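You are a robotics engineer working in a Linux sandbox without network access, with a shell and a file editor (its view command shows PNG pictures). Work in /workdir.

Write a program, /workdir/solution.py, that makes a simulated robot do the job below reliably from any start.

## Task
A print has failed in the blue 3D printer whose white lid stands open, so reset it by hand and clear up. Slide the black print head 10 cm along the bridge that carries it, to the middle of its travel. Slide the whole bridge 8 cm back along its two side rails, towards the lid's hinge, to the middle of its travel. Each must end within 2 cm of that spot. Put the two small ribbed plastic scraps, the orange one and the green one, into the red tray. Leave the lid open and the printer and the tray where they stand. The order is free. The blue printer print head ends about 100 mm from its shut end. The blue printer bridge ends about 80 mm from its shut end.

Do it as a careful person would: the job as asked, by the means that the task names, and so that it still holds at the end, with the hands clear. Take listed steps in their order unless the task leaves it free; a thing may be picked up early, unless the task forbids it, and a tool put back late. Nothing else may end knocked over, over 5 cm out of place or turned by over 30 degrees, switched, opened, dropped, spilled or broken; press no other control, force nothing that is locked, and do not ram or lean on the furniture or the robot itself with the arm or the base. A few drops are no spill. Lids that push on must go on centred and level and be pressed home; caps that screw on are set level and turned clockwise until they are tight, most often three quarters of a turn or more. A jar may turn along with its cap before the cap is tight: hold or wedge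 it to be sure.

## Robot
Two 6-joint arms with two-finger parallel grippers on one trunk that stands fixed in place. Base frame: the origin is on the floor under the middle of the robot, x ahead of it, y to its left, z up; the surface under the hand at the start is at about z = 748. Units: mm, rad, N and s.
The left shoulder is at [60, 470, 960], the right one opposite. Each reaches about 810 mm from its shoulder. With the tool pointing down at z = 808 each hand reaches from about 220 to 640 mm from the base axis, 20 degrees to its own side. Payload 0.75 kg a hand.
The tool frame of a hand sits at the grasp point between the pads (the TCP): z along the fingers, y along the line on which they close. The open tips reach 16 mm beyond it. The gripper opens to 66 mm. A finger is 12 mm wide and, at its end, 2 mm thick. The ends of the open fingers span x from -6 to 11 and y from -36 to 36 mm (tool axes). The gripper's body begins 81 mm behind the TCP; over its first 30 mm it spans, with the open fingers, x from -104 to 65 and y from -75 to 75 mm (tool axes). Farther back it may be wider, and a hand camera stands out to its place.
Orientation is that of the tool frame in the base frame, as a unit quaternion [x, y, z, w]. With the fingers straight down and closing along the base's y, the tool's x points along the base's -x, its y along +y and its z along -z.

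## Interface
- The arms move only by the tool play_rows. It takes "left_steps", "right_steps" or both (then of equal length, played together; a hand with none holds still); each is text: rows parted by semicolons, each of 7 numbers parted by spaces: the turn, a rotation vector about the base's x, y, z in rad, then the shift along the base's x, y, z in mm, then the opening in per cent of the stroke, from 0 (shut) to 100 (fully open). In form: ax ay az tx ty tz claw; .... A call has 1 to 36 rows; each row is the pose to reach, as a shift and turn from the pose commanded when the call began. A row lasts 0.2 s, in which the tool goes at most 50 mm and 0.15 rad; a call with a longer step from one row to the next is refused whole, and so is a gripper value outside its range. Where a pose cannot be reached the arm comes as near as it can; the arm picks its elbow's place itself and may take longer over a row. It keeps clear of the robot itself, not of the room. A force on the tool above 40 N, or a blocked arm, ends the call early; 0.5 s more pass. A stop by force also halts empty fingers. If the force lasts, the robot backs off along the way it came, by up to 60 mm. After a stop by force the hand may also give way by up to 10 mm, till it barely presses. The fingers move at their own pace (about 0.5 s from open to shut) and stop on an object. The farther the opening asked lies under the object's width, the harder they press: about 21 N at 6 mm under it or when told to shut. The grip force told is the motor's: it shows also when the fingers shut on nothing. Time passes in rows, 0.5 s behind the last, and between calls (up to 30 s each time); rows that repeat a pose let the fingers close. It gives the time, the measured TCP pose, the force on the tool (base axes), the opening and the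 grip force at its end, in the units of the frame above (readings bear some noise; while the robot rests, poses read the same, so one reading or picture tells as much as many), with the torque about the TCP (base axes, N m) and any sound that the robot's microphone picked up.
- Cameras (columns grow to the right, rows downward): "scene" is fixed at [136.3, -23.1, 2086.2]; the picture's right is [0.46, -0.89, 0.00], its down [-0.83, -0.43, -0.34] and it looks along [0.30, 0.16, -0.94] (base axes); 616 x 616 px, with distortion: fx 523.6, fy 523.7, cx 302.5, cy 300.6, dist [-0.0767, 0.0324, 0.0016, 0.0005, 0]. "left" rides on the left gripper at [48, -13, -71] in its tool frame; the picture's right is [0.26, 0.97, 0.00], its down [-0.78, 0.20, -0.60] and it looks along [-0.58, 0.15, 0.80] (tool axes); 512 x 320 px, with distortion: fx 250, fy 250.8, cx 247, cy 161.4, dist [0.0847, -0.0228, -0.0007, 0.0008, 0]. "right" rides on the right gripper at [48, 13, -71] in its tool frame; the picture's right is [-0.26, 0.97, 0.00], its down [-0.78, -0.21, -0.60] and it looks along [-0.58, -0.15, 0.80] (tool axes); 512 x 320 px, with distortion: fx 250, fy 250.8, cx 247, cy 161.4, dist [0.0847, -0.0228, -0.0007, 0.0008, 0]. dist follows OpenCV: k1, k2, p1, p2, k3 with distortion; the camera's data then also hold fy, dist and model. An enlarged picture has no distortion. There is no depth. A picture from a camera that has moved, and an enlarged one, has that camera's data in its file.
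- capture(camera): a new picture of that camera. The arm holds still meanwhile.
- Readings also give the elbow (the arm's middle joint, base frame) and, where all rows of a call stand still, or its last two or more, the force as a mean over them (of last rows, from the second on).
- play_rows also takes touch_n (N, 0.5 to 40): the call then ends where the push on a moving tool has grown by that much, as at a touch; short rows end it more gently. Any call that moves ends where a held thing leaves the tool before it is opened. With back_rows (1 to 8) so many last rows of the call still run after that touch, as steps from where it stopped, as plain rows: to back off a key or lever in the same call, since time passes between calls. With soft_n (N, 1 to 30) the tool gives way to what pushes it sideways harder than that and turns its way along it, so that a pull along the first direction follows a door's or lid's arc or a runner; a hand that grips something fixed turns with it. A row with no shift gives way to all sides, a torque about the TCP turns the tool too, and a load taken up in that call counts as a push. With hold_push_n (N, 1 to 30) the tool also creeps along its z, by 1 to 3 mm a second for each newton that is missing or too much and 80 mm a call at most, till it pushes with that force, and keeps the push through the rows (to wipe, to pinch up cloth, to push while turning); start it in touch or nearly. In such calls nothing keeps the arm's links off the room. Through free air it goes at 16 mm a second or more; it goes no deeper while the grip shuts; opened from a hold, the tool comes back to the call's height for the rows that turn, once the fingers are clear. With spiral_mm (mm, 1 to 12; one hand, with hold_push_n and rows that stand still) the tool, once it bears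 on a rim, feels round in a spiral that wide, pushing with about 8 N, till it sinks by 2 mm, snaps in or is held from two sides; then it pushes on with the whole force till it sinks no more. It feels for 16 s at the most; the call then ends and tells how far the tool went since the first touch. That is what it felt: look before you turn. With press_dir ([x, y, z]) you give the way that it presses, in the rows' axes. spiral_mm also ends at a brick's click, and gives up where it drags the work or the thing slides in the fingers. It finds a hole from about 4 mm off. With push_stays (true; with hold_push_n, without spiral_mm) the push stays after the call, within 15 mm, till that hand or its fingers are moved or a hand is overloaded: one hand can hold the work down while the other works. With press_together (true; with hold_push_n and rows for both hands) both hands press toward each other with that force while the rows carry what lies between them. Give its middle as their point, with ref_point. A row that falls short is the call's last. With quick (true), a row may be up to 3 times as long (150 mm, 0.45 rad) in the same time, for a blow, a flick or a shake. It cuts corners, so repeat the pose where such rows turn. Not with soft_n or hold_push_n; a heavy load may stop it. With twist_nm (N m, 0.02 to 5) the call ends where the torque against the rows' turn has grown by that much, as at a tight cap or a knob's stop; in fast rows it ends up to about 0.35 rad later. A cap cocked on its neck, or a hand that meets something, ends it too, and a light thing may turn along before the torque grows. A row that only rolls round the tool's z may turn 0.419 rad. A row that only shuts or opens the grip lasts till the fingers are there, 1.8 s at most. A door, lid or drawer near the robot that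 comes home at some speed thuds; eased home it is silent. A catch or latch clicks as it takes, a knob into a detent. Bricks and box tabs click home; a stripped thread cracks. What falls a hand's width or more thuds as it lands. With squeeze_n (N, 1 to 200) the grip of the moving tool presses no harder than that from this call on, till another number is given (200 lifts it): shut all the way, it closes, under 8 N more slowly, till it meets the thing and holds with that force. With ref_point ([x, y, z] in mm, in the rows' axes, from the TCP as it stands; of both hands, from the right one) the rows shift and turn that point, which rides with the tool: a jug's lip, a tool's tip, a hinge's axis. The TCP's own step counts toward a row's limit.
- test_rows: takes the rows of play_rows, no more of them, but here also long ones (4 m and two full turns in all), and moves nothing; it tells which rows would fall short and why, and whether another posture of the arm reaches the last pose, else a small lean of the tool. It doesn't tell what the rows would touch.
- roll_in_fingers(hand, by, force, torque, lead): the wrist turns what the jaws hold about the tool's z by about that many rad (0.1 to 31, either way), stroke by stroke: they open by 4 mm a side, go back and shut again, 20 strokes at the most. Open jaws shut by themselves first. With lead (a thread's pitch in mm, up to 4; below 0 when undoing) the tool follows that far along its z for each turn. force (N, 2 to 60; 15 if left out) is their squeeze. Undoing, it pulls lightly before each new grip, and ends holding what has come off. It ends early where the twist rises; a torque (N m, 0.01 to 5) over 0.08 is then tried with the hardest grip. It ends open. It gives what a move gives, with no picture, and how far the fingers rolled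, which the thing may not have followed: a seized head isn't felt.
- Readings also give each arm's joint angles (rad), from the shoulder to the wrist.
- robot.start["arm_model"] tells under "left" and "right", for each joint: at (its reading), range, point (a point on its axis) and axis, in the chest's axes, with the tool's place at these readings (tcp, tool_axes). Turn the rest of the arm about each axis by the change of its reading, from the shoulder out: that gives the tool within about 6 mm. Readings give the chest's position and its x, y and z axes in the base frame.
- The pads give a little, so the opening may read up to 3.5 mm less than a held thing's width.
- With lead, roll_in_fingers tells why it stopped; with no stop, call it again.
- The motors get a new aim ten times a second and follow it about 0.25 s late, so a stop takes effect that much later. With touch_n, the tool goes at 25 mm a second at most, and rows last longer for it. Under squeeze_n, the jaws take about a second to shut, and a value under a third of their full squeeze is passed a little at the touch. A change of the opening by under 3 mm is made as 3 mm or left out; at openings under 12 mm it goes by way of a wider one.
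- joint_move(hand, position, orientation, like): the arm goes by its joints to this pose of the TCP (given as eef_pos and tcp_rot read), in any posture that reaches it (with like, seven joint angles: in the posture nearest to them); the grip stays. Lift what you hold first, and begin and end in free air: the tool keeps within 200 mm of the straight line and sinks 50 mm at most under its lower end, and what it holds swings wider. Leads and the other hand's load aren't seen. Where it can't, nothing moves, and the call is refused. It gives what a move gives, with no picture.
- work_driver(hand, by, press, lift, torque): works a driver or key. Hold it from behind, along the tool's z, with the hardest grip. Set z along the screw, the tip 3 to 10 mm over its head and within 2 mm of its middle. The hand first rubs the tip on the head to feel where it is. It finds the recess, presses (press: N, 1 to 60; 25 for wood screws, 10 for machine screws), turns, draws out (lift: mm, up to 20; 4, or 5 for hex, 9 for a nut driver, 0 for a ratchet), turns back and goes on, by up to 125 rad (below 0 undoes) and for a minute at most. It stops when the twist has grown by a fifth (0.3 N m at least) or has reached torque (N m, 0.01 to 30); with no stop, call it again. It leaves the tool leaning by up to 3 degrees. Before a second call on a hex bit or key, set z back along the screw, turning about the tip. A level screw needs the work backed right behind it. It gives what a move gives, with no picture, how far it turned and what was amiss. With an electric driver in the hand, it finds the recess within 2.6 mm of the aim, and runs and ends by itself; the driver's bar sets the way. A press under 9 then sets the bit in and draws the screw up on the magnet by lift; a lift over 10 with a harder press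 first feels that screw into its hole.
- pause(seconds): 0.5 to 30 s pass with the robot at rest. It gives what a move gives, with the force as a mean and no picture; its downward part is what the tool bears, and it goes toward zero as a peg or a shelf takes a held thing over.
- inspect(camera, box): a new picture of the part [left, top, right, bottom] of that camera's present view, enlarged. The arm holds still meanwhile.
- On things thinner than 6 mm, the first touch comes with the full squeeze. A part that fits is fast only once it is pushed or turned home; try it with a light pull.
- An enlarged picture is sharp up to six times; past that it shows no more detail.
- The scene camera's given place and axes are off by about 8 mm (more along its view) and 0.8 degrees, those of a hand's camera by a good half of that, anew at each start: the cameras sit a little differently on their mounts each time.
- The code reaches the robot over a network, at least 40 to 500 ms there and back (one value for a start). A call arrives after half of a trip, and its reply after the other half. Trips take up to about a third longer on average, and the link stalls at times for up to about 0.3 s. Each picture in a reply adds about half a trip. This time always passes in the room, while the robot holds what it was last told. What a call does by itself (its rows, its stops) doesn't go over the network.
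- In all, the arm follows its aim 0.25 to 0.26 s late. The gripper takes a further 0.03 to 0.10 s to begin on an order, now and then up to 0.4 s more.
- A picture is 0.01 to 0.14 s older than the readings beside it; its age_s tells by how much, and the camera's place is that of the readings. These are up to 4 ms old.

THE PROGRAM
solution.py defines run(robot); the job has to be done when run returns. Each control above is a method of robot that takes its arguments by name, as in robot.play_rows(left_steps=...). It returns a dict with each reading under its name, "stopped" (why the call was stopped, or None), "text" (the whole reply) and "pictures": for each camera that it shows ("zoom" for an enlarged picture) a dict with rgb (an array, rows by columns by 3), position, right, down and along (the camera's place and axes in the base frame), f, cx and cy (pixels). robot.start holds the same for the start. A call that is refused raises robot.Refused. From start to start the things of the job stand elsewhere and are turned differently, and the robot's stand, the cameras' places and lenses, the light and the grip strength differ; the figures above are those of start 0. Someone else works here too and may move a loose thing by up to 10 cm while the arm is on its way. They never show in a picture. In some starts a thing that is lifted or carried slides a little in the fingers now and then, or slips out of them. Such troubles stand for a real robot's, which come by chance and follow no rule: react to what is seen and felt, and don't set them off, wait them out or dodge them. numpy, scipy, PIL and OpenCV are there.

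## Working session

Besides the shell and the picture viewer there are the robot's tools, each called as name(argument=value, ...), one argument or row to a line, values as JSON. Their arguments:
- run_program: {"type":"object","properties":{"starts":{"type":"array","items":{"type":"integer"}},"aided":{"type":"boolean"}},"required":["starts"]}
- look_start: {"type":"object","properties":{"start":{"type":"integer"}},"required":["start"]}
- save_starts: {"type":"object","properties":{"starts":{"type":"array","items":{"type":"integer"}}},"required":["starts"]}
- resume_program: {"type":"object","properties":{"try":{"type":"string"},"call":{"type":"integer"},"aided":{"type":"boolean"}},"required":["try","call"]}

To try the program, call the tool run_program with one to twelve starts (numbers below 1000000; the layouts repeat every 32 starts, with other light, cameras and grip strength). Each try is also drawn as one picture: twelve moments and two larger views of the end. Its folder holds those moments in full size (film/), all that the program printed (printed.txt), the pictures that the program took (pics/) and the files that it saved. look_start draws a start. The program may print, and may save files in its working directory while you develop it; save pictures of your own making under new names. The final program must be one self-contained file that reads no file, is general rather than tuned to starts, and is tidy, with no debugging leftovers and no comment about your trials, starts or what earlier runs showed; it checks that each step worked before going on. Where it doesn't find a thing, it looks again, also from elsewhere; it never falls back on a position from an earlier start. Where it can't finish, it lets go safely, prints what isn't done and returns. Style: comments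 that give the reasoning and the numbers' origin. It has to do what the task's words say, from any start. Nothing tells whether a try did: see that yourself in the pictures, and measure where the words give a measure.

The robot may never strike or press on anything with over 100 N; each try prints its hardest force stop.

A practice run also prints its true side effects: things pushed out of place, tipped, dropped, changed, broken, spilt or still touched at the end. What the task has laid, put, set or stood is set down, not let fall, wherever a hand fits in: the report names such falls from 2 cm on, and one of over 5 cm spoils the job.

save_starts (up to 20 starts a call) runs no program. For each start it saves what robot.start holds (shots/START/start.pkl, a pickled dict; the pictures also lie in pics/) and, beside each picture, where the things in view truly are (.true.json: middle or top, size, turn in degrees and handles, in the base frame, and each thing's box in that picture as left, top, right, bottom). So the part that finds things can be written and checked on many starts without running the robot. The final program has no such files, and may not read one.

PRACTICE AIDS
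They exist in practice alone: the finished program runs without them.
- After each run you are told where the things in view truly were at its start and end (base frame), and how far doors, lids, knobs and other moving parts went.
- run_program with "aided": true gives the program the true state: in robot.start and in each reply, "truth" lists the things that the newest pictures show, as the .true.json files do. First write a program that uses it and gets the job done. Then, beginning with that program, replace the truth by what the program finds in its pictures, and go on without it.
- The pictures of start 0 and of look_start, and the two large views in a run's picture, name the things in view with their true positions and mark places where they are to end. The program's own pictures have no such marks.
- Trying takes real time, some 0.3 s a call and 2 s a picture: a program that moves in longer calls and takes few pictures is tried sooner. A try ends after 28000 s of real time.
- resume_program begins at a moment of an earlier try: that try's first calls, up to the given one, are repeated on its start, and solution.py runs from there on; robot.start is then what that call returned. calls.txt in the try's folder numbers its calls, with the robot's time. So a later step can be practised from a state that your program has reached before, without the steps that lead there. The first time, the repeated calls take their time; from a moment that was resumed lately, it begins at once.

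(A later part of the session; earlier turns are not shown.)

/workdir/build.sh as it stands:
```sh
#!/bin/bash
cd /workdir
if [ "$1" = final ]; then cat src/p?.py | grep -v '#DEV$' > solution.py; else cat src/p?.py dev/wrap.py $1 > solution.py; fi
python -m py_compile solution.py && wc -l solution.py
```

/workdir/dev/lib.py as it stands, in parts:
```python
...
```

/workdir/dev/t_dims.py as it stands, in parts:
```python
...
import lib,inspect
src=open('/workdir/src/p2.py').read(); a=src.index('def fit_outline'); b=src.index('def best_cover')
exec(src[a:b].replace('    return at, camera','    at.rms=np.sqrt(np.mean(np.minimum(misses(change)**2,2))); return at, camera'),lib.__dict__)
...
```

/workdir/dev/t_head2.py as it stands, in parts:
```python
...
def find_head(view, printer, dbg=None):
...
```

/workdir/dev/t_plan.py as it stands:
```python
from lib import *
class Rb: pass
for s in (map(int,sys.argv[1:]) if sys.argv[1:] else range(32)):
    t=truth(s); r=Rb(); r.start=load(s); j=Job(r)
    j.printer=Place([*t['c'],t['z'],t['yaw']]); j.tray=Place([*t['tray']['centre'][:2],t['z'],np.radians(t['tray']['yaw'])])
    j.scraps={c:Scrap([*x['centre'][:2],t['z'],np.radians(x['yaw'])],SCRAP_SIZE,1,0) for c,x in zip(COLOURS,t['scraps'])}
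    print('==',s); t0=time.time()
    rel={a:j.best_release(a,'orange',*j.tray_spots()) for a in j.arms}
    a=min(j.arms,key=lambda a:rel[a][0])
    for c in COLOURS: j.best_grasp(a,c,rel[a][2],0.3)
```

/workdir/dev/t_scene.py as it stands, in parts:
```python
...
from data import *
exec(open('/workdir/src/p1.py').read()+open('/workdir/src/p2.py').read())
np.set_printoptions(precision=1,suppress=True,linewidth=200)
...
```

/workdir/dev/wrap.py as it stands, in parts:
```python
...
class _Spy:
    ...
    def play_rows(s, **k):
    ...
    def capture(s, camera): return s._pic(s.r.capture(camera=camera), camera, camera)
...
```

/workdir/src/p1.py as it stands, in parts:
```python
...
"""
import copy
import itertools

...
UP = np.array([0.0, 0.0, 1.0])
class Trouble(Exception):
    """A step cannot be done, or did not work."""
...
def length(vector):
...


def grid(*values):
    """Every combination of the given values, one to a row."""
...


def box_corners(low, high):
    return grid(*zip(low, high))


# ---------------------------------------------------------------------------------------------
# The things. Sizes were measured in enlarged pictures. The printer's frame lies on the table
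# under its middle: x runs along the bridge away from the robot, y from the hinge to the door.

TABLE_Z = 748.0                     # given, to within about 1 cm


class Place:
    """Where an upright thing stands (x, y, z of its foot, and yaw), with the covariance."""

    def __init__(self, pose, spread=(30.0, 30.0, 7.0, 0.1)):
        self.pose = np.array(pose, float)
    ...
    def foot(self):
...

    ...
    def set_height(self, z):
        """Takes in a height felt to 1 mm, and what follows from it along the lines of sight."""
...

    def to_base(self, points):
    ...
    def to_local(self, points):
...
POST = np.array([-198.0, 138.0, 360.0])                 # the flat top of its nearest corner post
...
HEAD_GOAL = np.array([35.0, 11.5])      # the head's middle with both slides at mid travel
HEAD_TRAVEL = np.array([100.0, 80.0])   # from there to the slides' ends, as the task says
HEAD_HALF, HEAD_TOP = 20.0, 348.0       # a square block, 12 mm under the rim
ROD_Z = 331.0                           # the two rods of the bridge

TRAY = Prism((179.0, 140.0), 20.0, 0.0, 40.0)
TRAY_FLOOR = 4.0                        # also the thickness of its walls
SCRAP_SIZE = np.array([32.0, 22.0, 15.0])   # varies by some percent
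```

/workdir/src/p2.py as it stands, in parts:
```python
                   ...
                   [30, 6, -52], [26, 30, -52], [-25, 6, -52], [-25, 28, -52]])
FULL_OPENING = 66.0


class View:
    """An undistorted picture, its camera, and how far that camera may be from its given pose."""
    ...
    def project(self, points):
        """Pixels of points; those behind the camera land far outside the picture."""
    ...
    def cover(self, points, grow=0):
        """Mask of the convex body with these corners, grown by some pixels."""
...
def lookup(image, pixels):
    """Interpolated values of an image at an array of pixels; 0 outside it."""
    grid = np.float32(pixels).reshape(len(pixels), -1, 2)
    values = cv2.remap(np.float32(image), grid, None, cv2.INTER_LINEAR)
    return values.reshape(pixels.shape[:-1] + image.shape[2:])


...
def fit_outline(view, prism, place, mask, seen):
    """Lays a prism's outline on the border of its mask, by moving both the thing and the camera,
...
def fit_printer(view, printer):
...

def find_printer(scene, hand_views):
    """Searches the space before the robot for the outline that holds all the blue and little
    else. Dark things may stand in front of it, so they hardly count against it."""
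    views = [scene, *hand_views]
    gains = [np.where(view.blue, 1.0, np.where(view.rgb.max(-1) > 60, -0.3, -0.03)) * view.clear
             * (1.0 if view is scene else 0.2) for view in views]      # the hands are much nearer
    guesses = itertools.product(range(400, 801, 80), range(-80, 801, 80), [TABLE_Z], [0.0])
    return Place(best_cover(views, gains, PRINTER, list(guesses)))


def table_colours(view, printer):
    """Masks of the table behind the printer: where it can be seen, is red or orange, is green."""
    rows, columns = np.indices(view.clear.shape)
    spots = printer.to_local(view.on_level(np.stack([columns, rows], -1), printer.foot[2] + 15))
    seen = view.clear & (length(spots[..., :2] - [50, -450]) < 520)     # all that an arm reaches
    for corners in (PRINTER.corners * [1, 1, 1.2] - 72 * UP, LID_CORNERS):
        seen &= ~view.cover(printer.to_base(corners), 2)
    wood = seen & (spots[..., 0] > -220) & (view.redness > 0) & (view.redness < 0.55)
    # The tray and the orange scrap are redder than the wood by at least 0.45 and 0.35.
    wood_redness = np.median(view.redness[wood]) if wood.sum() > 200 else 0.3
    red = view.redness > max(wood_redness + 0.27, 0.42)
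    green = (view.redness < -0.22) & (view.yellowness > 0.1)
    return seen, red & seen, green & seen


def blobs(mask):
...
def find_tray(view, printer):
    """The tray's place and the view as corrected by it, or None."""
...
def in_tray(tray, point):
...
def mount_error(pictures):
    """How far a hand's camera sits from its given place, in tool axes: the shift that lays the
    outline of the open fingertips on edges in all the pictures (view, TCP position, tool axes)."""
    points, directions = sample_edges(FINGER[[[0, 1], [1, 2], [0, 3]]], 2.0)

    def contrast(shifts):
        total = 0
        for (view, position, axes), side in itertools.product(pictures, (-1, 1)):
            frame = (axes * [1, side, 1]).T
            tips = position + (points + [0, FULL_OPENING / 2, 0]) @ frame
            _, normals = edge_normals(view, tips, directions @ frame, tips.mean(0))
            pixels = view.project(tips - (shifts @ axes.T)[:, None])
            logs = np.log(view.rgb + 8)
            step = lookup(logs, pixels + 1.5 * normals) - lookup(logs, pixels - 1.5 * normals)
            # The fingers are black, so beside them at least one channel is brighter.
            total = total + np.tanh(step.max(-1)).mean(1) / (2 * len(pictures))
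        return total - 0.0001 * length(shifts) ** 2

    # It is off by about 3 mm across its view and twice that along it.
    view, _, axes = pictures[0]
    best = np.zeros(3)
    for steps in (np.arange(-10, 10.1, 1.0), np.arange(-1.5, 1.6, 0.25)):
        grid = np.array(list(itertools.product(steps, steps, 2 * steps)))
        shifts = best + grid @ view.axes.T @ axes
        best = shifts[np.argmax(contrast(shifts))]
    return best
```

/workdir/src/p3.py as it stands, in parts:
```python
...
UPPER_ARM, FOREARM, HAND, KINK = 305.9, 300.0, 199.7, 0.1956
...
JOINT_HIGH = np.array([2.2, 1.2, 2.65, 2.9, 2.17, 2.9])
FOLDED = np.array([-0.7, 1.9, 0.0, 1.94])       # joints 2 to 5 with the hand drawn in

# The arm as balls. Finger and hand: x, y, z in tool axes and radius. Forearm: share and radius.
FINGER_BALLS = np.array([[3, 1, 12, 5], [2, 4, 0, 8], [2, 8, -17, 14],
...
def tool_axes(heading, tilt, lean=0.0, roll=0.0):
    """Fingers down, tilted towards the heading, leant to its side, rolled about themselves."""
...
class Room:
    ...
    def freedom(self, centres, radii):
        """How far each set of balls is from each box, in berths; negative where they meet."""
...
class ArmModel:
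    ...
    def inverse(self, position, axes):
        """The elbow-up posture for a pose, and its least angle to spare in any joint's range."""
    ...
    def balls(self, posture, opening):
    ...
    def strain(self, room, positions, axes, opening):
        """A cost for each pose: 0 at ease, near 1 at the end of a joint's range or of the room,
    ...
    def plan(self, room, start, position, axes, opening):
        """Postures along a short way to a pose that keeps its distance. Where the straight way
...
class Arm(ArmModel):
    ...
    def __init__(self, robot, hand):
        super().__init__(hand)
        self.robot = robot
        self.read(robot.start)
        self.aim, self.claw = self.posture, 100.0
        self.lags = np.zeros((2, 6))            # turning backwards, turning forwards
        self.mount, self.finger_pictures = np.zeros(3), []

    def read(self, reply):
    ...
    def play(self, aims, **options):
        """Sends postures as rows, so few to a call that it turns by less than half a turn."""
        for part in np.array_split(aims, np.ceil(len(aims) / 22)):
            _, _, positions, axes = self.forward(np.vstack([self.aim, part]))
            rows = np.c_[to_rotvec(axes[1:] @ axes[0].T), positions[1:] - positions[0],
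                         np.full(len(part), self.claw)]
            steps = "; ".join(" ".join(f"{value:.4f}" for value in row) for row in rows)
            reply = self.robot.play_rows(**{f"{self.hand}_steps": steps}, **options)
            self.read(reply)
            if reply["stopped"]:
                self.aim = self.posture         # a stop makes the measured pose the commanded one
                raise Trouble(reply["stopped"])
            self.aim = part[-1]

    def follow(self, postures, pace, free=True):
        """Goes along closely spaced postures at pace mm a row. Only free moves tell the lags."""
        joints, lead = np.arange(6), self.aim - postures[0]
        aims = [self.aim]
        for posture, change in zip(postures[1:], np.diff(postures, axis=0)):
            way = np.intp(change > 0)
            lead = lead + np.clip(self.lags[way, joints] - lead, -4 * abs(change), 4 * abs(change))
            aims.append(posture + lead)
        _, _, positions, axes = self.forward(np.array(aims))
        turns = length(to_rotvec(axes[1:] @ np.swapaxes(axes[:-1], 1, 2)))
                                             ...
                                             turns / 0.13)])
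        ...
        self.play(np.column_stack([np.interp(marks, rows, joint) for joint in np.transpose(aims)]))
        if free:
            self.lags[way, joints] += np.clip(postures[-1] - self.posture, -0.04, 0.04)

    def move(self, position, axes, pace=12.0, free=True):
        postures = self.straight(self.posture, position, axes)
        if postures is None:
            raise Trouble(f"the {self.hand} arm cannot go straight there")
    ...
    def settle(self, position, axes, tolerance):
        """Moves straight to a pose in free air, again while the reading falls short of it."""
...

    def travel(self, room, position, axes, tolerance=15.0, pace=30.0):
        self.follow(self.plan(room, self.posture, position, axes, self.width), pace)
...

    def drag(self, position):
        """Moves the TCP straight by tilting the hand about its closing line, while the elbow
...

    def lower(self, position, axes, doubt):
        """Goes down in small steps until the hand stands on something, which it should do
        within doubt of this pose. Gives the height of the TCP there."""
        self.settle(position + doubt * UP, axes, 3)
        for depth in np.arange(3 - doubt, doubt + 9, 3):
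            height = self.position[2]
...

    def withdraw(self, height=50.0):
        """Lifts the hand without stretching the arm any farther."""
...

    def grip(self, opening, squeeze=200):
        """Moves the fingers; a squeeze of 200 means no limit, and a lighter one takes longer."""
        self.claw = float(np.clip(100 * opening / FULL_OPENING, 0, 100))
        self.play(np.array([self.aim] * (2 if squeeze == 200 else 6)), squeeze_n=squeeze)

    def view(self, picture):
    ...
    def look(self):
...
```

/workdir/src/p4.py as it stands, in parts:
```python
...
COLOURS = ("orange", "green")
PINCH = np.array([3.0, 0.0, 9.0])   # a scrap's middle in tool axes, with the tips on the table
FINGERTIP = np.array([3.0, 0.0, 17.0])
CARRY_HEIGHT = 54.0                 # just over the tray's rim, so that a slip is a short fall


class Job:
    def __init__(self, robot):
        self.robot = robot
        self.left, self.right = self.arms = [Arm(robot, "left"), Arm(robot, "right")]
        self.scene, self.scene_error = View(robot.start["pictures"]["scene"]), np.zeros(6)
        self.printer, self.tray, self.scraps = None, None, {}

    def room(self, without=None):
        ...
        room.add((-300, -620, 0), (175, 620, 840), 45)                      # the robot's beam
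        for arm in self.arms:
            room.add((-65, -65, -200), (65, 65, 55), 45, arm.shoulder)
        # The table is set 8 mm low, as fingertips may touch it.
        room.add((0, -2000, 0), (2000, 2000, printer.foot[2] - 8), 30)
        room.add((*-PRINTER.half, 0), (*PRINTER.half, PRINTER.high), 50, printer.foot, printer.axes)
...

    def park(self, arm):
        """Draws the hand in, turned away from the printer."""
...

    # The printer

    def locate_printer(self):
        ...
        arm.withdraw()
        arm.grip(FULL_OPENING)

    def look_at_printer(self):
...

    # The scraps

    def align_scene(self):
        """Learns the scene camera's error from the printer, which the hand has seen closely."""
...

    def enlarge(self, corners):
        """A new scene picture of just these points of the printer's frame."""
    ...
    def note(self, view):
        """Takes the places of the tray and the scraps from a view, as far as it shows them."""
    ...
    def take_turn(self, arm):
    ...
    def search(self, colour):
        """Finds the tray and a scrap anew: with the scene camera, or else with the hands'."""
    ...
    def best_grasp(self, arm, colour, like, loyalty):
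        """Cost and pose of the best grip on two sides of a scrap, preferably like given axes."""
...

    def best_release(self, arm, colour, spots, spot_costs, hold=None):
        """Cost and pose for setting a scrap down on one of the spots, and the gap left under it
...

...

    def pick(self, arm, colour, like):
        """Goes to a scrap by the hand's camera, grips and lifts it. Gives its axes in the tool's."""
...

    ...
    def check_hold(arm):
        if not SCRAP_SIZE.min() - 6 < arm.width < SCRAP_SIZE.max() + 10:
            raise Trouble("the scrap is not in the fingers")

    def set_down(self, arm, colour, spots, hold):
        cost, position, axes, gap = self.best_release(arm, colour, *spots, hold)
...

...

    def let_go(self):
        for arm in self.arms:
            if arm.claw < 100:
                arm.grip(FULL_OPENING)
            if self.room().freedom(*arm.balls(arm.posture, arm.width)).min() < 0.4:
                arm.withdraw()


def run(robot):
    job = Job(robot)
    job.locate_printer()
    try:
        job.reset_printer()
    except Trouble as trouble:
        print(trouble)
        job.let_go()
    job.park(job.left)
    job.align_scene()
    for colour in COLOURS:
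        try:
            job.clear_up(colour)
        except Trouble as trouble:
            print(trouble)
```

View /workdir/view/a.png

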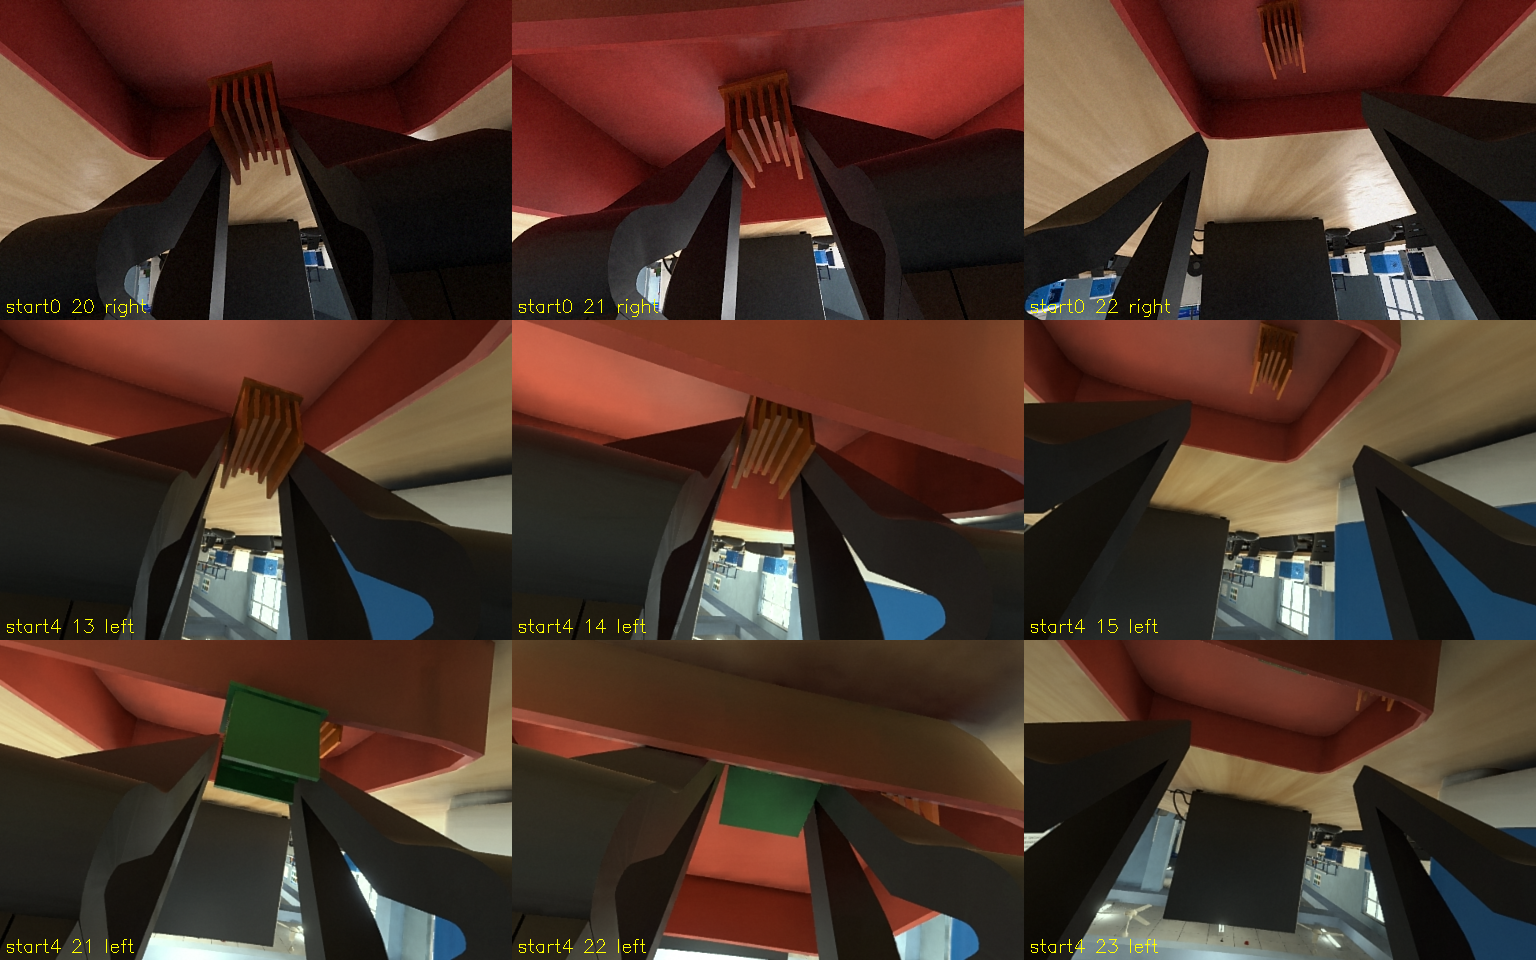

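```bash
cd /workdir/dev && time python t_plan.py 4 6 7 8 11 12 13 14 17 18 23 26 27 29 31 2>&1 | sed 's/  */ /g; s/\. / /g' | cut -c1-150
```

```text
== 4
release left cost 3.52 gap 24 [40 20.] [51.6 48.7 0 0 ] bend 0.72 [36.5 35.6 37.9 65 11.1 77.1 5.9 57.8]
grasp left cost 0.41 [ 0 0 20 0.]
grasp left cost 0.45 [90 0 25 0.]
== 6
release left cost 2.90 gap 24 [-40 20.] [17.2 40.1 0 0 ] bend 0.76 [ 36.2 45.3 35.5 8 100.8 68.3 10 177 ]
grasp left cost 0.34 [ 0 0 25 0.]
grasp left cost 0.49 [180 0 35 0.]
== 7
release left cost 3.46 gap 30 [-40 -20.] [17.2 48.7 0 0 ] bend 0.68 [ 42.5 40.7 68.5 11.8 110 10.1 59.8 49.7]
release right cost 1.15 gap 6 [20 0.] [-0 40.1 0 0 ] bend 0.79 [ 18.2 252.4 270.4 47.7 17.9 8.4 58.9 127.3]
grasp right cost 0.35 [180 0 20 0.]
grasp right cost 0.52 [ 0 0 30 0.]
== 8
release left cost 3.94 gap 30 [-40 -0.] [51.6 48.7 0 0 ] bend 0.61 [ 42.5 32.5 41.8 10.4 107.2 13.8 44.5 116.6]
grasp left cost 0.46 [270 0 25 0.]
grasp left cost 0.79 [90 0 45 0.]
== 11
release left cost 2.88 gap 18 [-40 0.] [34.4 40.1 0 0 ] bend 0.72 [ 30.2 34.3 34.4 6.8 112.8 14.8 33.3 39.9]
grasp left cost 0.33 [ 0 0 20 0.]
grasp left cost 0.40 [90 0 35 0.]
== 12
release left cost 2.63 gap 18 [-20 20.] [34.4 40.1 0 0 ] bend 0.76 [30.2 29.3 39.1 29.4 52.5 76 6.7 66.8]
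release right cost 4.96 gap 36 [-60 40.] [-0 48.7 0 0 ] bend 0.61 [ 48.5 237.2 246.6 6.8 123.9 88.2 8.4 52.7]
grasp left cost 0.43 [270 0 25 0.]
grasp left cost 0.43 [ 0 0 30 0.]
== 13
release left cost 1.79 gap 12 [40 0.] [17.2 31.5 0 0 ] bend 0.68 [ 23.9 39.3 53.9 113.1 6.8 16.1 31.6 98 ]
release right cost 3.55 gap 30 [40 20.] [-0 48.7 0 0 ] bend 0.64 [ 42.5 226.2 241 105.1 9.7 66.3 10.2 60.1]
grasp left cost 0.39 [270 0 20 0.]
grasp left cost inf [ 0 -15 -30 -16.]
== 14
release left cost 2.64 gap 24 [-40 20.] [51.6 40.1 0 0 ] bend 1.05 [36.2 38.7 34.2 8.9 89 74.5 12.7 74 ]
release right cost 3.01 gap 24 [-40 20.] [-0 40.1 0 0 ] bend 0.65 [ 36.2 172.4 194.4 9.7 107.9 61.7 8.3 57.3]
grasp left cost 0.82 [90 0 30 -8.]
grasp left cost 2.24 [270 -15 35 8.]
== 17
release left cost 1.86 gap 12 [20 0.] [51.6 40.1 0 0 ] bend 0.86 [ 24.2 34 37.3 95.4 7.8 27.3 14.7 157.8]
release right cost 2.25 gap 12 [-0 20.] [ -0 40.1 -28.6 0 ] bend 0.62 [ 18.3 152 195.9 61.2 14.6 72.8 8.6 126.7]
grasp left cost 0.31 [ 0 0 20 0.]
grasp left cost inf [ 0 -15 -30 -16.]
== 18
release left cost 2.19 gap 12 [-20 -0.] [34.4 40.1 0 0 ] bend 0.83 [ 24.2 23.9 34.1 9.1 96.7 16.8 24.5 119.3]
release right cost 1.51 gap 12 [ 0 -20.] [-17.2 40.1 -28.6 0 ] bend 0.78 [ 18.3 202.1 229.4 12.9 63 11.8 69.5 83.3]
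grasp right cost 0.77 [180 0 40 0.]
grasp right cost 0.50 [180 0 15 0.]
== 23
release left cost 2.74 gap 6 [20 20.] [ 34.4 40.1 -28.6 0 ] bend 0.61 [12.3 35.3 36.4 95.8 14.5 11.7 17.3 83.5]
release right cost 3.29 gap 24 [40 0.] [-0 48.7 0 0 ] bend 0.69 [ 36.5 257 269.7 112.5 6.7 34.9 13.3 124.9]
grasp left cost 0.42 [ 0 0 20 0.]
grasp left cost 0.36 [ 0 0 30 0.]
== 26
release left cost 2.58 gap 6 [20 -0.] [34.4 40.1 0 0 ] bend 0.64 [ 18.2 45.8 35.5 43.9 22.5 5.5 56.9 141.3]
grasp left cost 0.39 [180 0 15 0.]
grasp left cost 0.49 [90 0 30 0.]
== 27
release left cost 3.79 gap 24 [40 -0.] [17.2 48.7 0 0 ] bend 0.71 [ 36.5 27.3 38 109.2 7.1 9.7 40.3 73.1]
release right cost 1.32 gap 6 [ 20 -20.] [-0 40.1 28.6 0 ] bend 0.82 [ 12.3 239.2 296.3 93.6 13.6 19.6 11.8 79.6]
grasp right cost 0.47 [0 0 5 0.]
grasp right cost 0.42 [270 0 20 0.]
== 29
release left cost 4.04 gap 30 [ 20 -40.] [34.4 48.7 0 0 ] bend 0.88 [ 42.5 29.7 33.7 59.6 31.2 6.1 97.4 136.5]
grasp left cost 0.48 [270 0 25 0.]
grasp left cost inf [ 0 -15 -30 -16.]
== 31
release left cost 3.63 gap 30 [40 20.] [34.4 48.7 0 0 ] bend 0.98 [ 42.5 30.9 28.4 108.3 10.9 62.8 9.9 42.9]
grasp left cost 0.42 [ 0 0 25 0.]
grasp left cost 0.46 [90 0 30 0.]
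real	0m5.729s
user	0m5.845s
sys	0m0.114s
```

```bash
cd /workdir && python - <<'E'
import re
def sub(f,a,b,n=1):
    s=open(f).read(); assert s.count(a)==n,(f,a,s.count(a)); open(f,'w').write(s.replace(a,b))
f='src/p1.py'
sub(f,'''def box_corners(low, high):
    return grid(*zip(low, high))
''','''def box_corners(low, high):
    return grid(*zip(low, high))


def cheapest(cost, low, high):
    """The least cost and its values between low and high, by random trials round the best."""
    random = np.random.default_rng(0)
    tries = random.uniform(low, high, (6000, len(low)))
    for spread in np.geomspace(0.12, 0.02, 6):
        leaders = tries[np.argsort(cost(tries))[:20]]
        nudges = random.normal(0, spread, (30, *leaders.shape)) * np.subtract(high, low)
        tries = np.vstack([leaders, *np.clip(leaders + nudges, low, high)])
    costs = cost(tries)
    return costs.min(), tries[np.argmin(costs)]
''')
sub(f,'''HEAD_HALF, HEAD_TOP = 20.0, 348.0       # a square block, 12 mm under the rim
ROD_Z = 331.0                           # the two rods of the bridge
''','''HEAD_TOP = 348.0                        # the head is 40 mm square and reaches down to 303
TUBE = grid(range(-70, 121, 10), (-23, -21, -19), [340])    # white; y from the head's middle
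''')
f='src/p2.py'
sub(f,'''    grid = np.float32(pixels).reshape(len(pixels), -1, 2)
    values = cv2.remap(np.float32(image), grid, None, cv2.INTER_LINEAR)
''','''    places = np.float32(pixels).reshape(len(pixels), -1, 2)
    values = cv2.remap(np.float32(image), places, None, cv2.INTER_LINEAR)
''')
sub(f,'''        grid = np.array(list(itertools.product(steps, steps, 2 * steps)))
        shifts = best + grid @ view.axes.T @ axes
''','''        shifts = best + grid(steps, steps, 2 * steps) @ view.axes.T @ axes
''')
sub(f,'''def table_colours(view, printer):''','''def find_head(view, printer, expected):
    """The print head's middle in the printer's frame, or None: where its body is black, the
    space beside it is not, and the bridge's white tube runs behind it."""
    # In their weakest channel, black parts have under 0.8 of the housing's blue, the tube more.
    brightness = view.rgb.min(-1) / np.median(view.rgb[view.blue, 2])
    colourless = ~view.blue & (view.yellowness < 0.4)
    white = colourless * np.clip((brightness - 0.8) / 0.45, 0, 1)
    black = colourless - white
    spots = grid(range(-61, 146, 2), range(-75, 104, 2), [0])

    def share(image, points, along=1):
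        pixels = view.project(printer.to_base((spots * [along, 1, 1])[:, None] + points))
        return lookup(view.clear * (image - 0.5), pixels).mean(1) + 0.5

    body = np.vstack([grid((-16, -5, 5, 16), (-16, -8, 8, 16), [HEAD_TOP]),
                      grid([-19], (-12, -5, 5, 16), (336, 342)),
                      grid([-15], (-14, -8, 0, 8), (308, 318))])
    beside = np.vstack([grid((-16, 0, 16), (24, 28), [HEAD_TOP]),
                        grid((24, 28), (-18, 12, 18), [HEAD_TOP + 2]),
                        grid((-26, -22), (-18, -3, 12, 18), [298])])
    fit = (share(black, body) - 0.7 * share(black, beside)
           + 0.5 * (share(white, TUBE, 0) - share(white, TUBE - [0, 8, 0], 0)))
    # The black block at the bridge's near end looks much alike, so far spots must fit better.
    best = np.argmax(fit - np.maximum(0, length(spots[:, :2] - expected) - 30) / 600)
    weights = np.maximum(0, fit - fit[best] + 0.1) * (length(spots - spots[best]) < 25)
    print('head fit %.2f' % fit[best], 'second %.2f' % fit[length(spots - spots[best]) > 25].max())  #DEV
    return weights @ spots[:, :2] / weights.sum() if fit[best] > 0.75 else None


def table_colours(view, printer):''')
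sub(f,'''    green = (view.redness < -0.22) & (view.yellowness > 0.1)
    return seen, red & seen, green & seen
''','''    green = (view.redness < -0.22) & (view.yellowness > 0.1)
    seen &= red | green | (view.rgb.max(-1) > 50)       # the robot's black arms hide the rest
    return seen, red & seen, green & seen
''')
f='src/p3.py'
sub(f,'''        self.lags = np.zeros((2, 6))            # turning backwards, turning forwards
''','''        self.lags = np.outer([-1, 1], USUAL_LAGS)       # turning backwards, turning forwards
''')
sub(f,'''FOLDED = np.array([-0.7, 1.9, 0.0, 1.94])       # joints 2 to 5 with the hand drawn in
''','''FOLDED = np.array([-0.7, 1.9, 0.0, 1.94])       # joints 2 to 5 with the hand drawn in
USUAL_LAGS = np.array([3, 14, 11, 3, 3, 3]) / 1000      # how far friction holds each joint back
''')
sub(f,'''            reply = self.robot.play_rows(**{f"{self.hand}_steps": steps}, **options)
            self.read(reply)
            if reply["stopped"]:
                self.aim = self.posture         # a stop makes the measured pose the commanded one
''','''            try:
                reply = self.robot.play_rows(**{f"{self.hand}_steps": steps}, **options)
            except self.robot.Refused as refusal:
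                raise Trouble(str(refusal)) from refusal
            self.read(reply)
            if reply["stopped"]:
                self.aim = self.posture + self.lags.mean(0)     # a stop leaves the joints slack
''')
sub(f,'''        if free:
            self.lags[way, joints] += np.clip(postures[-1] - self.posture, -0.04, 0.04)
''','''        if free:
            # After a long way, most of a miss is a change of sag, which holds for both ways.
            miss = np.clip(postures[-1] - self.posture, -0.04, 0.04)
            self.lags[way, joints] += miss
            self.lags[1 - way, joints] += miss * min(0.8, rows[-1] * pace / 200)
''')
sub(f,'''    def travel(self, room,''','''    def approach(self, position, axes, tolerance):
        """Settles without overshooting: the first half of the way tells the lags for the rest."""
        self.settle((self.position + position) / 2, axes, 10)
        self.settle(position, axes, tolerance)

    def travel(self, room,''')
sub(f,'''        self.settle(position + doubt * UP, axes, 3)
''','''        self.approach(position + doubt * UP, axes, 3)
''')
s=open('src/p4.py').read()
a=s.index('    # The printer\n'); b=s.index('    # The scraps\n')
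s=s[:a]+'''    def let_go(self):
        """Opens the hands, and lifts them off whatever they are close to."""
        for arm in self.arms:
            with contextlib.suppress(Trouble):
                if arm.claw < 100:
                    arm.grip(FULL_OPENING)
                if self.room().freedom(*arm.balls(arm.posture, arm.width)).min() < 0.4:
                    arm.withdraw()

    def persist(self, step, tries):
        """Repeats a step until it reports that it is done. Tells whether it came to that."""
        for _ in range(tries):
            try:
                if step():
                    return True
            except Trouble as trouble:
                print(f"Setback: {trouble}")
                self.let_go()
        return False

    # The printer

    def locate_printer(self):
        """Finds the printer from afar and then from close by. Cameras tell its height poorly,
        so the shut fingertips feel for it on a corner post."""
        arm = self.left
        fits = (fit_printer(view, Place(self.printer.pose)) for view in self.first_views)
        fit = next(filter(None, fits), None)
        if fit is None:
            self.park(arm)
            self.scene = View(self.robot.capture(camera="scene")["pictures"]["scene"])
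            self.first_views = [self.scene, arm.look()]
            self.printer = find_printer(self.first_views)
            return False
        self.printer = fit[0]
        print('printer', self.printer.pose * [1, 1, 1, 57.3])  #DEV
        for spot in (-270, 60, 520), LOOKOUTS[0]:
            self.look_into_printer(spot)
        axes = tool_axes(self.printer.yaw, 0.15)
        position = self.printer.to_base(POST) - axes @ FINGERTIP
        arm.grip(0)
        arm.travel(self.room(), position + 35 * UP, axes)
        self.printer.set_height(self.printer.foot[2] + arm.lower(position, axes, 12) - position[2])
        print('printer touched', self.printer.pose * [1, 1, 1, 57.3])  #DEV
        arm.withdraw()
        arm.grip(FULL_OPENING)
        return True

    def look_into_printer(self, spot):
        """A picture from this spot over the printer, or from as near to it as the arm is at ease.
        The housing's outline in it corrects both the printer's place and the view."""
        back, down, tilt = grid(range(0, 91, 15), range(0, 61, 15), (0.25, 0.35, 0.45)).T
        positions = self.printer.to_base(spot - np.c_[back, 0 * back, down])
        axes = tool_axes(self.printer.yaw, tilt)
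        best = np.argmin(self.left.strain(self.room(), positions, axes, FULL_OPENING)
                         + tilt + (back + down) / 200)
        self.left.travel(self.room(), positions[best], axes[best], tolerance=25)
        fit = fit_printer(self.left.look(), self.printer)
        if fit is None:
            print('no fit')  #DEV
            return None
        self.printer, view = fit
        print('printer', self.printer.pose * [1, 1, 1, 57.3], 'cam', view.change * np.repeat([1, 57.3], 3), 'mount', self.left.mount)  #DEV
        return view

    def locate_head(self):
        for spot in LOOKOUTS:
            view = self.look_into_printer(spot)
            head = view and find_head(view, self.printer, self.head)
            if head is not None:
                print('HEAD %.1f %.1f' % (135 - head[0], head[1] + 68.5))  #DEV
                return head
        raise Trouble("the print head is not to be seen")

    def gantry_pose(self, spot, least_tilt):
        """Cost and pose of the most upright grip across the bridge that the left arm reaches."""
        tilt, skew = np.radians(grid(np.arange(least_tilt, 59, 2), (0, -5, -10, 5))).T
        axes = tool_axes(self.printer.yaw + skew, tilt)
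        position = self.printer.to_base(spot)
        _, spare = self.left.inverse(position + 3 * UP, axes)
        costs = tilt + abs(skew) + np.interp(spare, (-0.4, 0.15, 0.3), (1.9, 0.06, 0.0))
        best = np.argmin(costs)
        print('gantry', np.degrees([tilt[best], skew[best]]), 'spare %.2f' % spare[best])  #DEV
        return costs[best], position, axes[best]

    def slide(self, grip, spot, shift):
        """Takes hold at this spot of the gantry, and shifts it along x and then along y."""
        arm = self.left
        _, position, axes = self.gantry_pose(spot, grip.least_tilt)
        arm.travel(self.room(), position + 25 * UP - 25 * axes[:, 2], axes, tolerance=6)
        arm.grip(grip.opening)
        arm.approach(position, axes, 4)
        arm.grip(0, grip.squeeze)
        print('width', arm.width)  #DEV
        if abs(arm.width - grip.width) > 11:
            raise Trouble("the fingers have missed their hold on the gantry")
        goal = arm.position
        for direction, distance, mover in zip(self.printer.axes.T, shift, (arm.drag, arm.push)):
            aim = goal = goal + distance * direction
            for _ in range(3):      # the load holds the hand back, so aim on by what is missing
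                if abs((goal - arm.position) @ direction) > 4 < abs(distance):
                    mover(aim)
                    aim = aim + direction * np.clip((goal - arm.position) @ direction, -12, 12)
        self.head = self.head + shift
        arm.grip(grip.opening)
        arm.withdraw()
        arm.grip(FULL_OPENING)

    def reset_printer(self):
        """Looks where the head stands, and takes it one stroke nearer to its goal."""
        x, y = self.head = self.locate_head()
        miss = HEAD_GOAL - self.head
        if abs(miss).max() < 10:        # half of what the task allows; the rest is for the camera
            return True
        # The bridge goes first, as there is little room for the hand beside the door. It stops
        # halfway if the head would otherwise get out of reach.
        stop = min(HEAD_GOAL[1], HEAD_GOAL[1] + HEAD_TRAVEL[1] / 2, key=lambda level: level / 500
                   + self.gantry_pose((x - 15, level, HEAD_TOP), HEAD_GRIP.least_tilt)[0])
        if miss[0] < -30 and y > stop + 20:
            self.slide(BRIDGE_GRIP, (-35, y - 6, 340), (0, stop - y))
        else:
            stroke = miss if abs(miss[0]) < 65 else miss * [0.5, 0]
            self.slide(HEAD_GRIP, (x - 15, y - 2, HEAD_TOP), stroke)
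        return False

'''+s[b:]
s=s.replace('''CARRY_HEIGHT = 54.0                 # just over the tray's rim, so that a slip is a short fall
''','''CARRY_HEIGHT = 54.0                 # just over the tray's rim, so that a slip is a short fall
LOOKOUTS = (-160, 50, 500), (-120, 90, 470), (-220, 10, 520)    # in the printer's frame

# Tilts are in degrees; the width is that of the rods or the head, together with the tube. The
# tube stays behind as the head slides and rubs on a finger, so that grip is light, and as the
# tube's bow also wedges the fingers apart, a long way is made in two strokes.
Grip = collections.namedtuple("Grip", "least_tilt opening squeeze width")
BRIDGE_GRIP, HEAD_GRIP = Grip(30, 54, FULL_SQUEEZE, 31), Grip(40, FULL_OPENING, 6, 46)
''')
s=s.replace('''        self.printer, self.tray, self.scraps = None, None, {}
''','''        self.first_views = [self.scene] + [arm.view(robot.start["pictures"][arm.hand])
                                           for arm in self.arms]
        self.printer, self.head = find_printer(self.first_views), HEAD_GOAL + HEAD_TRAVEL
        self.tray, self.scraps = None, {}
''')
a=s.index('    def best_release('); b=s.index('    def pick(')
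s=s[:a]+'''    def best_release(self, arm, colour, taker=None, hold=None):
        """Cost and pose for setting a scrap down, and the gap left under it where the tray's rim
        stops the hand. It goes into the tray, or else onto the table for the taker to pick up.
        hold is the scrap's axes in the tool's."""
        size, room = self.scraps[colour].size, self.room(colour)
        opening = 16 + (SCRAP_SIZE[1] if hold is None else arm.width)
        # On the table it stays clear of the near edge and of the printer's cord.
        place, level, low, high = ((self.tray, TRAY_FLOOR, 33 - TRAY.half, TRAY.half - 33)
                                   if taker is None else
                                   (self.printer, 0.0, (-190, -700), (0, -320)))

        def poses(values):
            x, y, gap, heading, tilt, roll = values.T
            spots = place.to_base(np.c_[x, y, np.full(len(x), level)])
            axes = tool_axes(arm.heading(spots) + heading, tilt, roll=roll)
            upright = np.tile(UP, (len(x), 1)) if hold is None else (axes @ hold)[:, 2]
            positions = spots + np.outer(gap + abs(upright) @ size / 2, UP) - axes @ PINCH
            return spots, positions, axes, upright[:, 2]

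        def cost(values):
            _, _, gap, _, tilt, roll = values.T
            spots, positions, axes, upright = poses(values)
            above = positions + np.outer(CARRY_HEIGHT - level - gap, UP)
            if taker is None:
                awkward = np.sum(np.maximum(0, 55 - TRAY.half + abs(values[:, :2])) ** 2, 1) / 2000
            else:
                awkward = length(spots - taker.shoulder) / 200 + taker.strain(
                    room, spots + 17 * UP, tool_axes(taker.heading(spots), 0.25), 2 * FULL_OPENING)
            return (awkward + np.interp(gap, (0, 12, 20, 36), (0, 0.7, 1.8, 3.0))
                    + sum(arm.strain(room, at, axes, opening) for at in (positions, above))
                    + 0.3 * tilt ** 2 + 0.05 * abs(roll) + 2 * (1 - upright))

        least, values = cheapest(cost, (*low, 0, -1.0, 0.0, -1.5), (*high, 36, 1.1, 1.0, 1.5))
        _, (position,), (axes,), _ = poses(values[None])
        if np.isfinite(least): print('release', arm.hand, 'cost %.2f' % least, values * [1, 1, 1, 57.3, 57.3, 57.3], 'bend %.2f' % (arm.inverse(position, axes)[0][2] - KINK), np.int32(room.freedom(*arm.balls(arm.inverse(position, axes)[0], opening))[3:] * room.berths[3:]))  #DEV
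        return least, position, axes, values[2]

'''+s[b:]
a=s.index('    def set_down(')
s=s[:a]+'''    def check_tray(self, arm):
        """Makes sure from just above that the tray still stands there, and refines its place."""
        view = arm.look()
        seen, red, _ = table_colours(view, self.printer)
        seen &= ~view.cover(arm.position + arm.axes @ PINCH + box_corners([-17] * 3, [17] * 3))
        fit = (fit_outline(view, TRAY, Place(self.tray.pose, (5, 5, 1, 0.03)), red, seen)
               or find_tray(self.enlarge(TABLE_CORNERS), self.printer))
        if fit is None:
            self.tray = None
            raise Trouble("the tray is not to be seen")
        self.tray = fit[0]
        print('tray', self.tray.pose * [1, 1, 1, 57.3], 'cam', fit[1].change * np.repeat([1, 57.3], 3))  #DEV

    def set_down(self, arm, colour, taker, hold):
        cost, position, axes, gap = self.best_release(arm, colour, taker, hold)
        if np.isinf(cost):
            raise Trouble("there is no place for the scrap within reach")
        rise = (CARRY_HEIGHT - TRAY_FLOOR - gap) * UP
        arm.travel(self.room(colour), position + rise, axes, 5, pace=20)
        self.check_hold(arm)
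        if taker is None:
            in_tray_frame = self.tray.to_local(position)
            self.check_tray(arm)
            shift = (self.tray.to_base(in_tray_frame) - position) * [1, 1, 0]
            if length(shift) > 12:
                raise Trouble("the tray stands elsewhere")
            position = position + shift
        if gap > 3:
            arm.approach(position, axes, 4)
        else:
            arm.lower(position, axes, 5)
        arm.grip(arm.width + 16)
        del self.scraps[colour]
        arm.settle(position + rise, axes, 12)
        arm.travel(self.room(), position + rise - 50 * axes[:, 2], axes)
        arm.grip(FULL_OPENING)

    def move_scrap(self, colour):
        """Takes a scrap to the tray, or to where the arm that reaches the tray can take it."""
        plans = []
        releases = {arm: self.best_release(arm, colour) for arm in self.arms}
        for arm in self.arms:
            grasp_cost = self.best_grasp(arm, colour, releases[arm][2], 0.0)[0]
            plans.extend((grasp_cost + releases[taker][0] + 2.0 * (taker is not arm), arm, taker)
                         for taker in self.arms)
        cost, arm, taker = min(plans, key=lambda plan: plan[0])
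        if np.isinf(cost):
            raise Trouble(f"the tray or the {colour} scrap is out of reach")
        self.take_turn(arm)
        hold = self.pick(arm, colour, releases[arm][2])
        for _ in range(3):
            try:
                if self.tray is not None:
                    return self.set_down(arm, colour, None if taker is arm else taker, hold)
            except Trouble as trouble:
                print(f"Setback: {trouble}")
                self.check_hold(arm)
        return self.set_down(arm, colour, arm, hold)    # back onto the table, not let fall

    def clear_up(self, colour):
        """Looks where a scrap lies, and moves it on unless that is in the tray."""
        scrap = self.search(colour)
        if in_tray(self.tray, scrap.foot):
            return True
        self.move_scrap(colour)
        return False

    def stand_back(self):
        for arm in self.arms:
            self.park(arm)
        return True


def run(robot):
    job = Job(robot)
    if not job.persist(job.locate_printer, 3):
        print("Nothing is done: the printer was not found.")
        return
    if not job.persist(job.reset_printer, 12):
        print("Not done: the print head and the bridge are not at the middle of their travel.")
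    job.persist(job.stand_back, 3)
    job.align_scene()
    for colour in COLOURS:
        if not job.persist(lambda: job.clear_up(colour), 8):
            print(f"Not done: the {colour} scrap is not in the tray.")
    if not job.persist(job.stand_back, 3):
        print("Not done: the hands are not drawn back.")
'''
s=s.replace('''        for arm in self.arms:
            self.park(arm)
        self.note(self.enlarge(box_corners((-300, -680, 0), (260, -180, 40))))
''','''        self.stand_back()
        self.note(self.enlarge(TABLE_CORNERS))
''')
s=s.replace('''LOOKOUTS = (''','''TABLE_CORNERS = box_corners((-300, -680, 0), (260, -180, 40))   # where the arms reach the table
LOOKOUTS = (''')
s=s.replace('''        if not SCRAP_SIZE.min() - 6 < arm.width < SCRAP_SIZE.max() + 10:''','''        if arm.claw > 0 or not SCRAP_SIZE.min() - 6 < arm.width < SCRAP_SIZE.max() + 10:''')
open('src/p4.py','w').write(s)
sub('src/p1.py','import copy\n','import collections\nimport contextlib\nimport copy\n')
sub('src/p2.py','FULL_OPENING = 66.0\n','FULL_OPENING, FULL_SQUEEZE = 66.0, 200\n')
sub('src/p2.py','''def find_printer(scene, hand_views):''','''def find_printer(views):''')
sub('src/p2.py','''    else. Dark things may stand in front of it, so they hardly count against it."""
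    views = [scene, *hand_views]
''','''    else. Dark things may stand in front of it, so they hardly count against it. The first view
    is the scene camera's; the hands are much nearer, so their pixels count less."""
''')
sub('src/p2.py','''(1.0 if view is scene else 0.2) for view in views]      # the hands are much nearer''','''(1.0 if view is views[0] else 0.2) for view in views]''')
sub('src/p3.py','''    def grip(self, opening, squeeze=200):
        """Moves the fingers; a squeeze of 200 means no limit, and a lighter one takes longer."""
        self.claw = float(np.clip(100 * opening / FULL_OPENING, 0, 100))
        self.play(np.array([self.aim] * (2 if squeeze == 200 else 6)), squeeze_n=squeeze)
''','''    def grip(self, opening, squeeze=FULL_SQUEEZE):
        """Moves the fingers, unless they are there. Under a light squeeze they take longer."""
        claw = float(np.clip(100 * opening / FULL_OPENING, 0, 100))
        if claw != self.claw or abs(opening - self.width) > 3:
            self.claw = claw
            self.play(np.array([self.aim] * (2 if squeeze == FULL_SQUEEZE else 6)),
                      squeeze_n=squeeze)
''')
sub('src/p3.py','''    def drag(self, position):''','''    def push(self, position):
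        self.move(position, self.axes, pace=8, free=False)

    def drag(self, position):''')
sub('src/p4.py','''                if arm.claw < 100:
                    arm.grip(FULL_OPENING)
''','''                arm.grip(FULL_OPENING)
''')
E
./build.sh && cd dev && time python t_plan.py 0 4 6 7 8 11 12 13 14 17 18 23 26 27 29 31 2>&1 | grep -v grasp | sed 's/  */ /g; s/\. / /g' | cut -c1-150
```

```text
1249 solution.py
== 0
Traceback (most recent call last):
 File "/workdir/dev/t_plan.py", line 8, in <module>
 rel={a:j.best_release(a,'orange',*j.tray_spots()) for a in j.arms}
 ^^^^^^^^^^^^
AttributeError: 'Job' object has no attribute 'tray_spots'
real	0m0.786s
user	0m0.865s
sys	0m0.095s
```

```bash
cd /workdir/dev && sed -i "s/,\*j.tray_spots()//" t_plan.py && time python t_plan.py 0 4 6 7 8 11 12 13 14 17 18 23 26 27 29 31 2>&1 | grep -v grasp | sed 's/  */ /g; s/\. / /g' | cut -c1-150
```

```text
== 0
release left cost 3.15 [36.1 17.9 25.5 31 46.2 -0.1] bend 0.75 [ 37 31 50 93 9 67 9 127]
release right cost 0.59 [-17.5 -4.3 3.2 -12.7 33.6 0.2] bend 0.91 [ 15 231 267 13 56 51 11 68]
== 4
release left cost 2.73 [18.6 -7.8 8.4 42.5 52.6 -4.5] bend 0.62 [19 25 50 44 13 50 7 72]
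== 6
release left cost 2.22 [ 0.9 22.6 11.5 26.9 44.5 26.6] bend 0.63 [ 17 38 45 11 61 72 8 186]
== 7
release left cost 3.45 [-43.9 -17.7 28.9 15.6 48.3 2.3] bend 0.72 [ 40 36 65 9 114 9 55 46]
release right cost 0.95 [-2.6 2.9 4.8 -0.2 40.6 0.2] bend 0.78 [ 16 235 256 33 35 9 55 109]
== 8
release left cost 3.68 [-38.1 -15.6 26.9 46.9 47.8 1.1] bend 0.66 [ 39 34 39 10 106 8 56 109]
== 11
release left cost 2.43 [-20.6 -1.2 12.2 26.8 43.1 8.5] bend 0.70 [22 26 35 9 97 10 27 38]
== 12
release left cost 1.81 [12 -9.1 4.3 38.7 55.2 -1.7] bend 0.88 [16 26 43 30 11 49 7 78]
== 13
release left cost 1.21 [ 17.6 5.1 7.6 18.4 42.8 -14.8] bend 0.76 [16 42 56 94 10 11 24 90]
release right cost 3.62 [37.5 19.9 29.9 2.6 50.3 -0.6] bend 0.66 [ 42 226 244 101 9 66 9 57]
== 14
release left cost 1.88 [-12 -0.9 10.3 56 48.2 20.8] bend 1.01 [17 30 28 9 64 55 8 69]
release right cost 2.97 [-37.9 16.2 24.7 3.7 45.4 0 ] bend 0.74 [ 37 177 201 9 106 56 9 52]
== 17
release left cost 1.24 [13.1 0.8 8.8 43.1 49.4 1.8] bend 1.02 [ 20 38 38 91 7 17 13 155]
release right cost 1.74 [ -0.9 21.3 12.2 -0.8 44.6 -24.9] bend 0.73 [ 18 163 202 61 12 72 8 123]
== 18
release left cost 1.59 [-18.6 4.7 9.9 41.5 44.9 11.9] bend 0.80 [ 19 29 43 8 95 12 22 107]
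release right cost 1.10 [-10.4 -22.6 11.2 -3.4 33.9 -15.9] bend 0.75 [ 20 212 234 11 65 9 74 81]
== 23
release left cost 2.19 [ 22.7 13.5 10.7 38.5 44.6 -24.4] bend 0.69 [17 43 36 97 10 12 23 78]
release right cost 3.13 [45.5 13.4 23.3 -5.8 43.8 0.9] bend 0.66 [ 35 261 273 120 8 44 10 129]
== 26
release left cost 1.91 [ 1.2 8 0.6 39.3 52.6 -0.2] bend 0.78 [ 13 54 41 20 19 7 50 141]
== 27
release left cost 3.56 [ 42 -17.5 27.3 27.9 49.1 0 ] bend 0.72 [ 39 36 41 114 9 8 51 68]
release right cost 0.98 [40.1 -8.5 10.2 -6.1 32.3 17.1] bend 0.82 [ 19 239 278 112 10 26 12 71]
== 29
release left cost 3.73 [ 17.2 -30.8 25.3 38.6 50.7 0.8] bend 0.79 [ 37 27 39 56 24 6 89 130]
== 31
release left cost 3.47 [36.8 16.7 26.7 44.2 48.5 -0.1] bend 0.80 [ 39 32 35 102 9 61 9 34]
real	0m13.337s
user	0m13.387s
sys	0m0.385s
```

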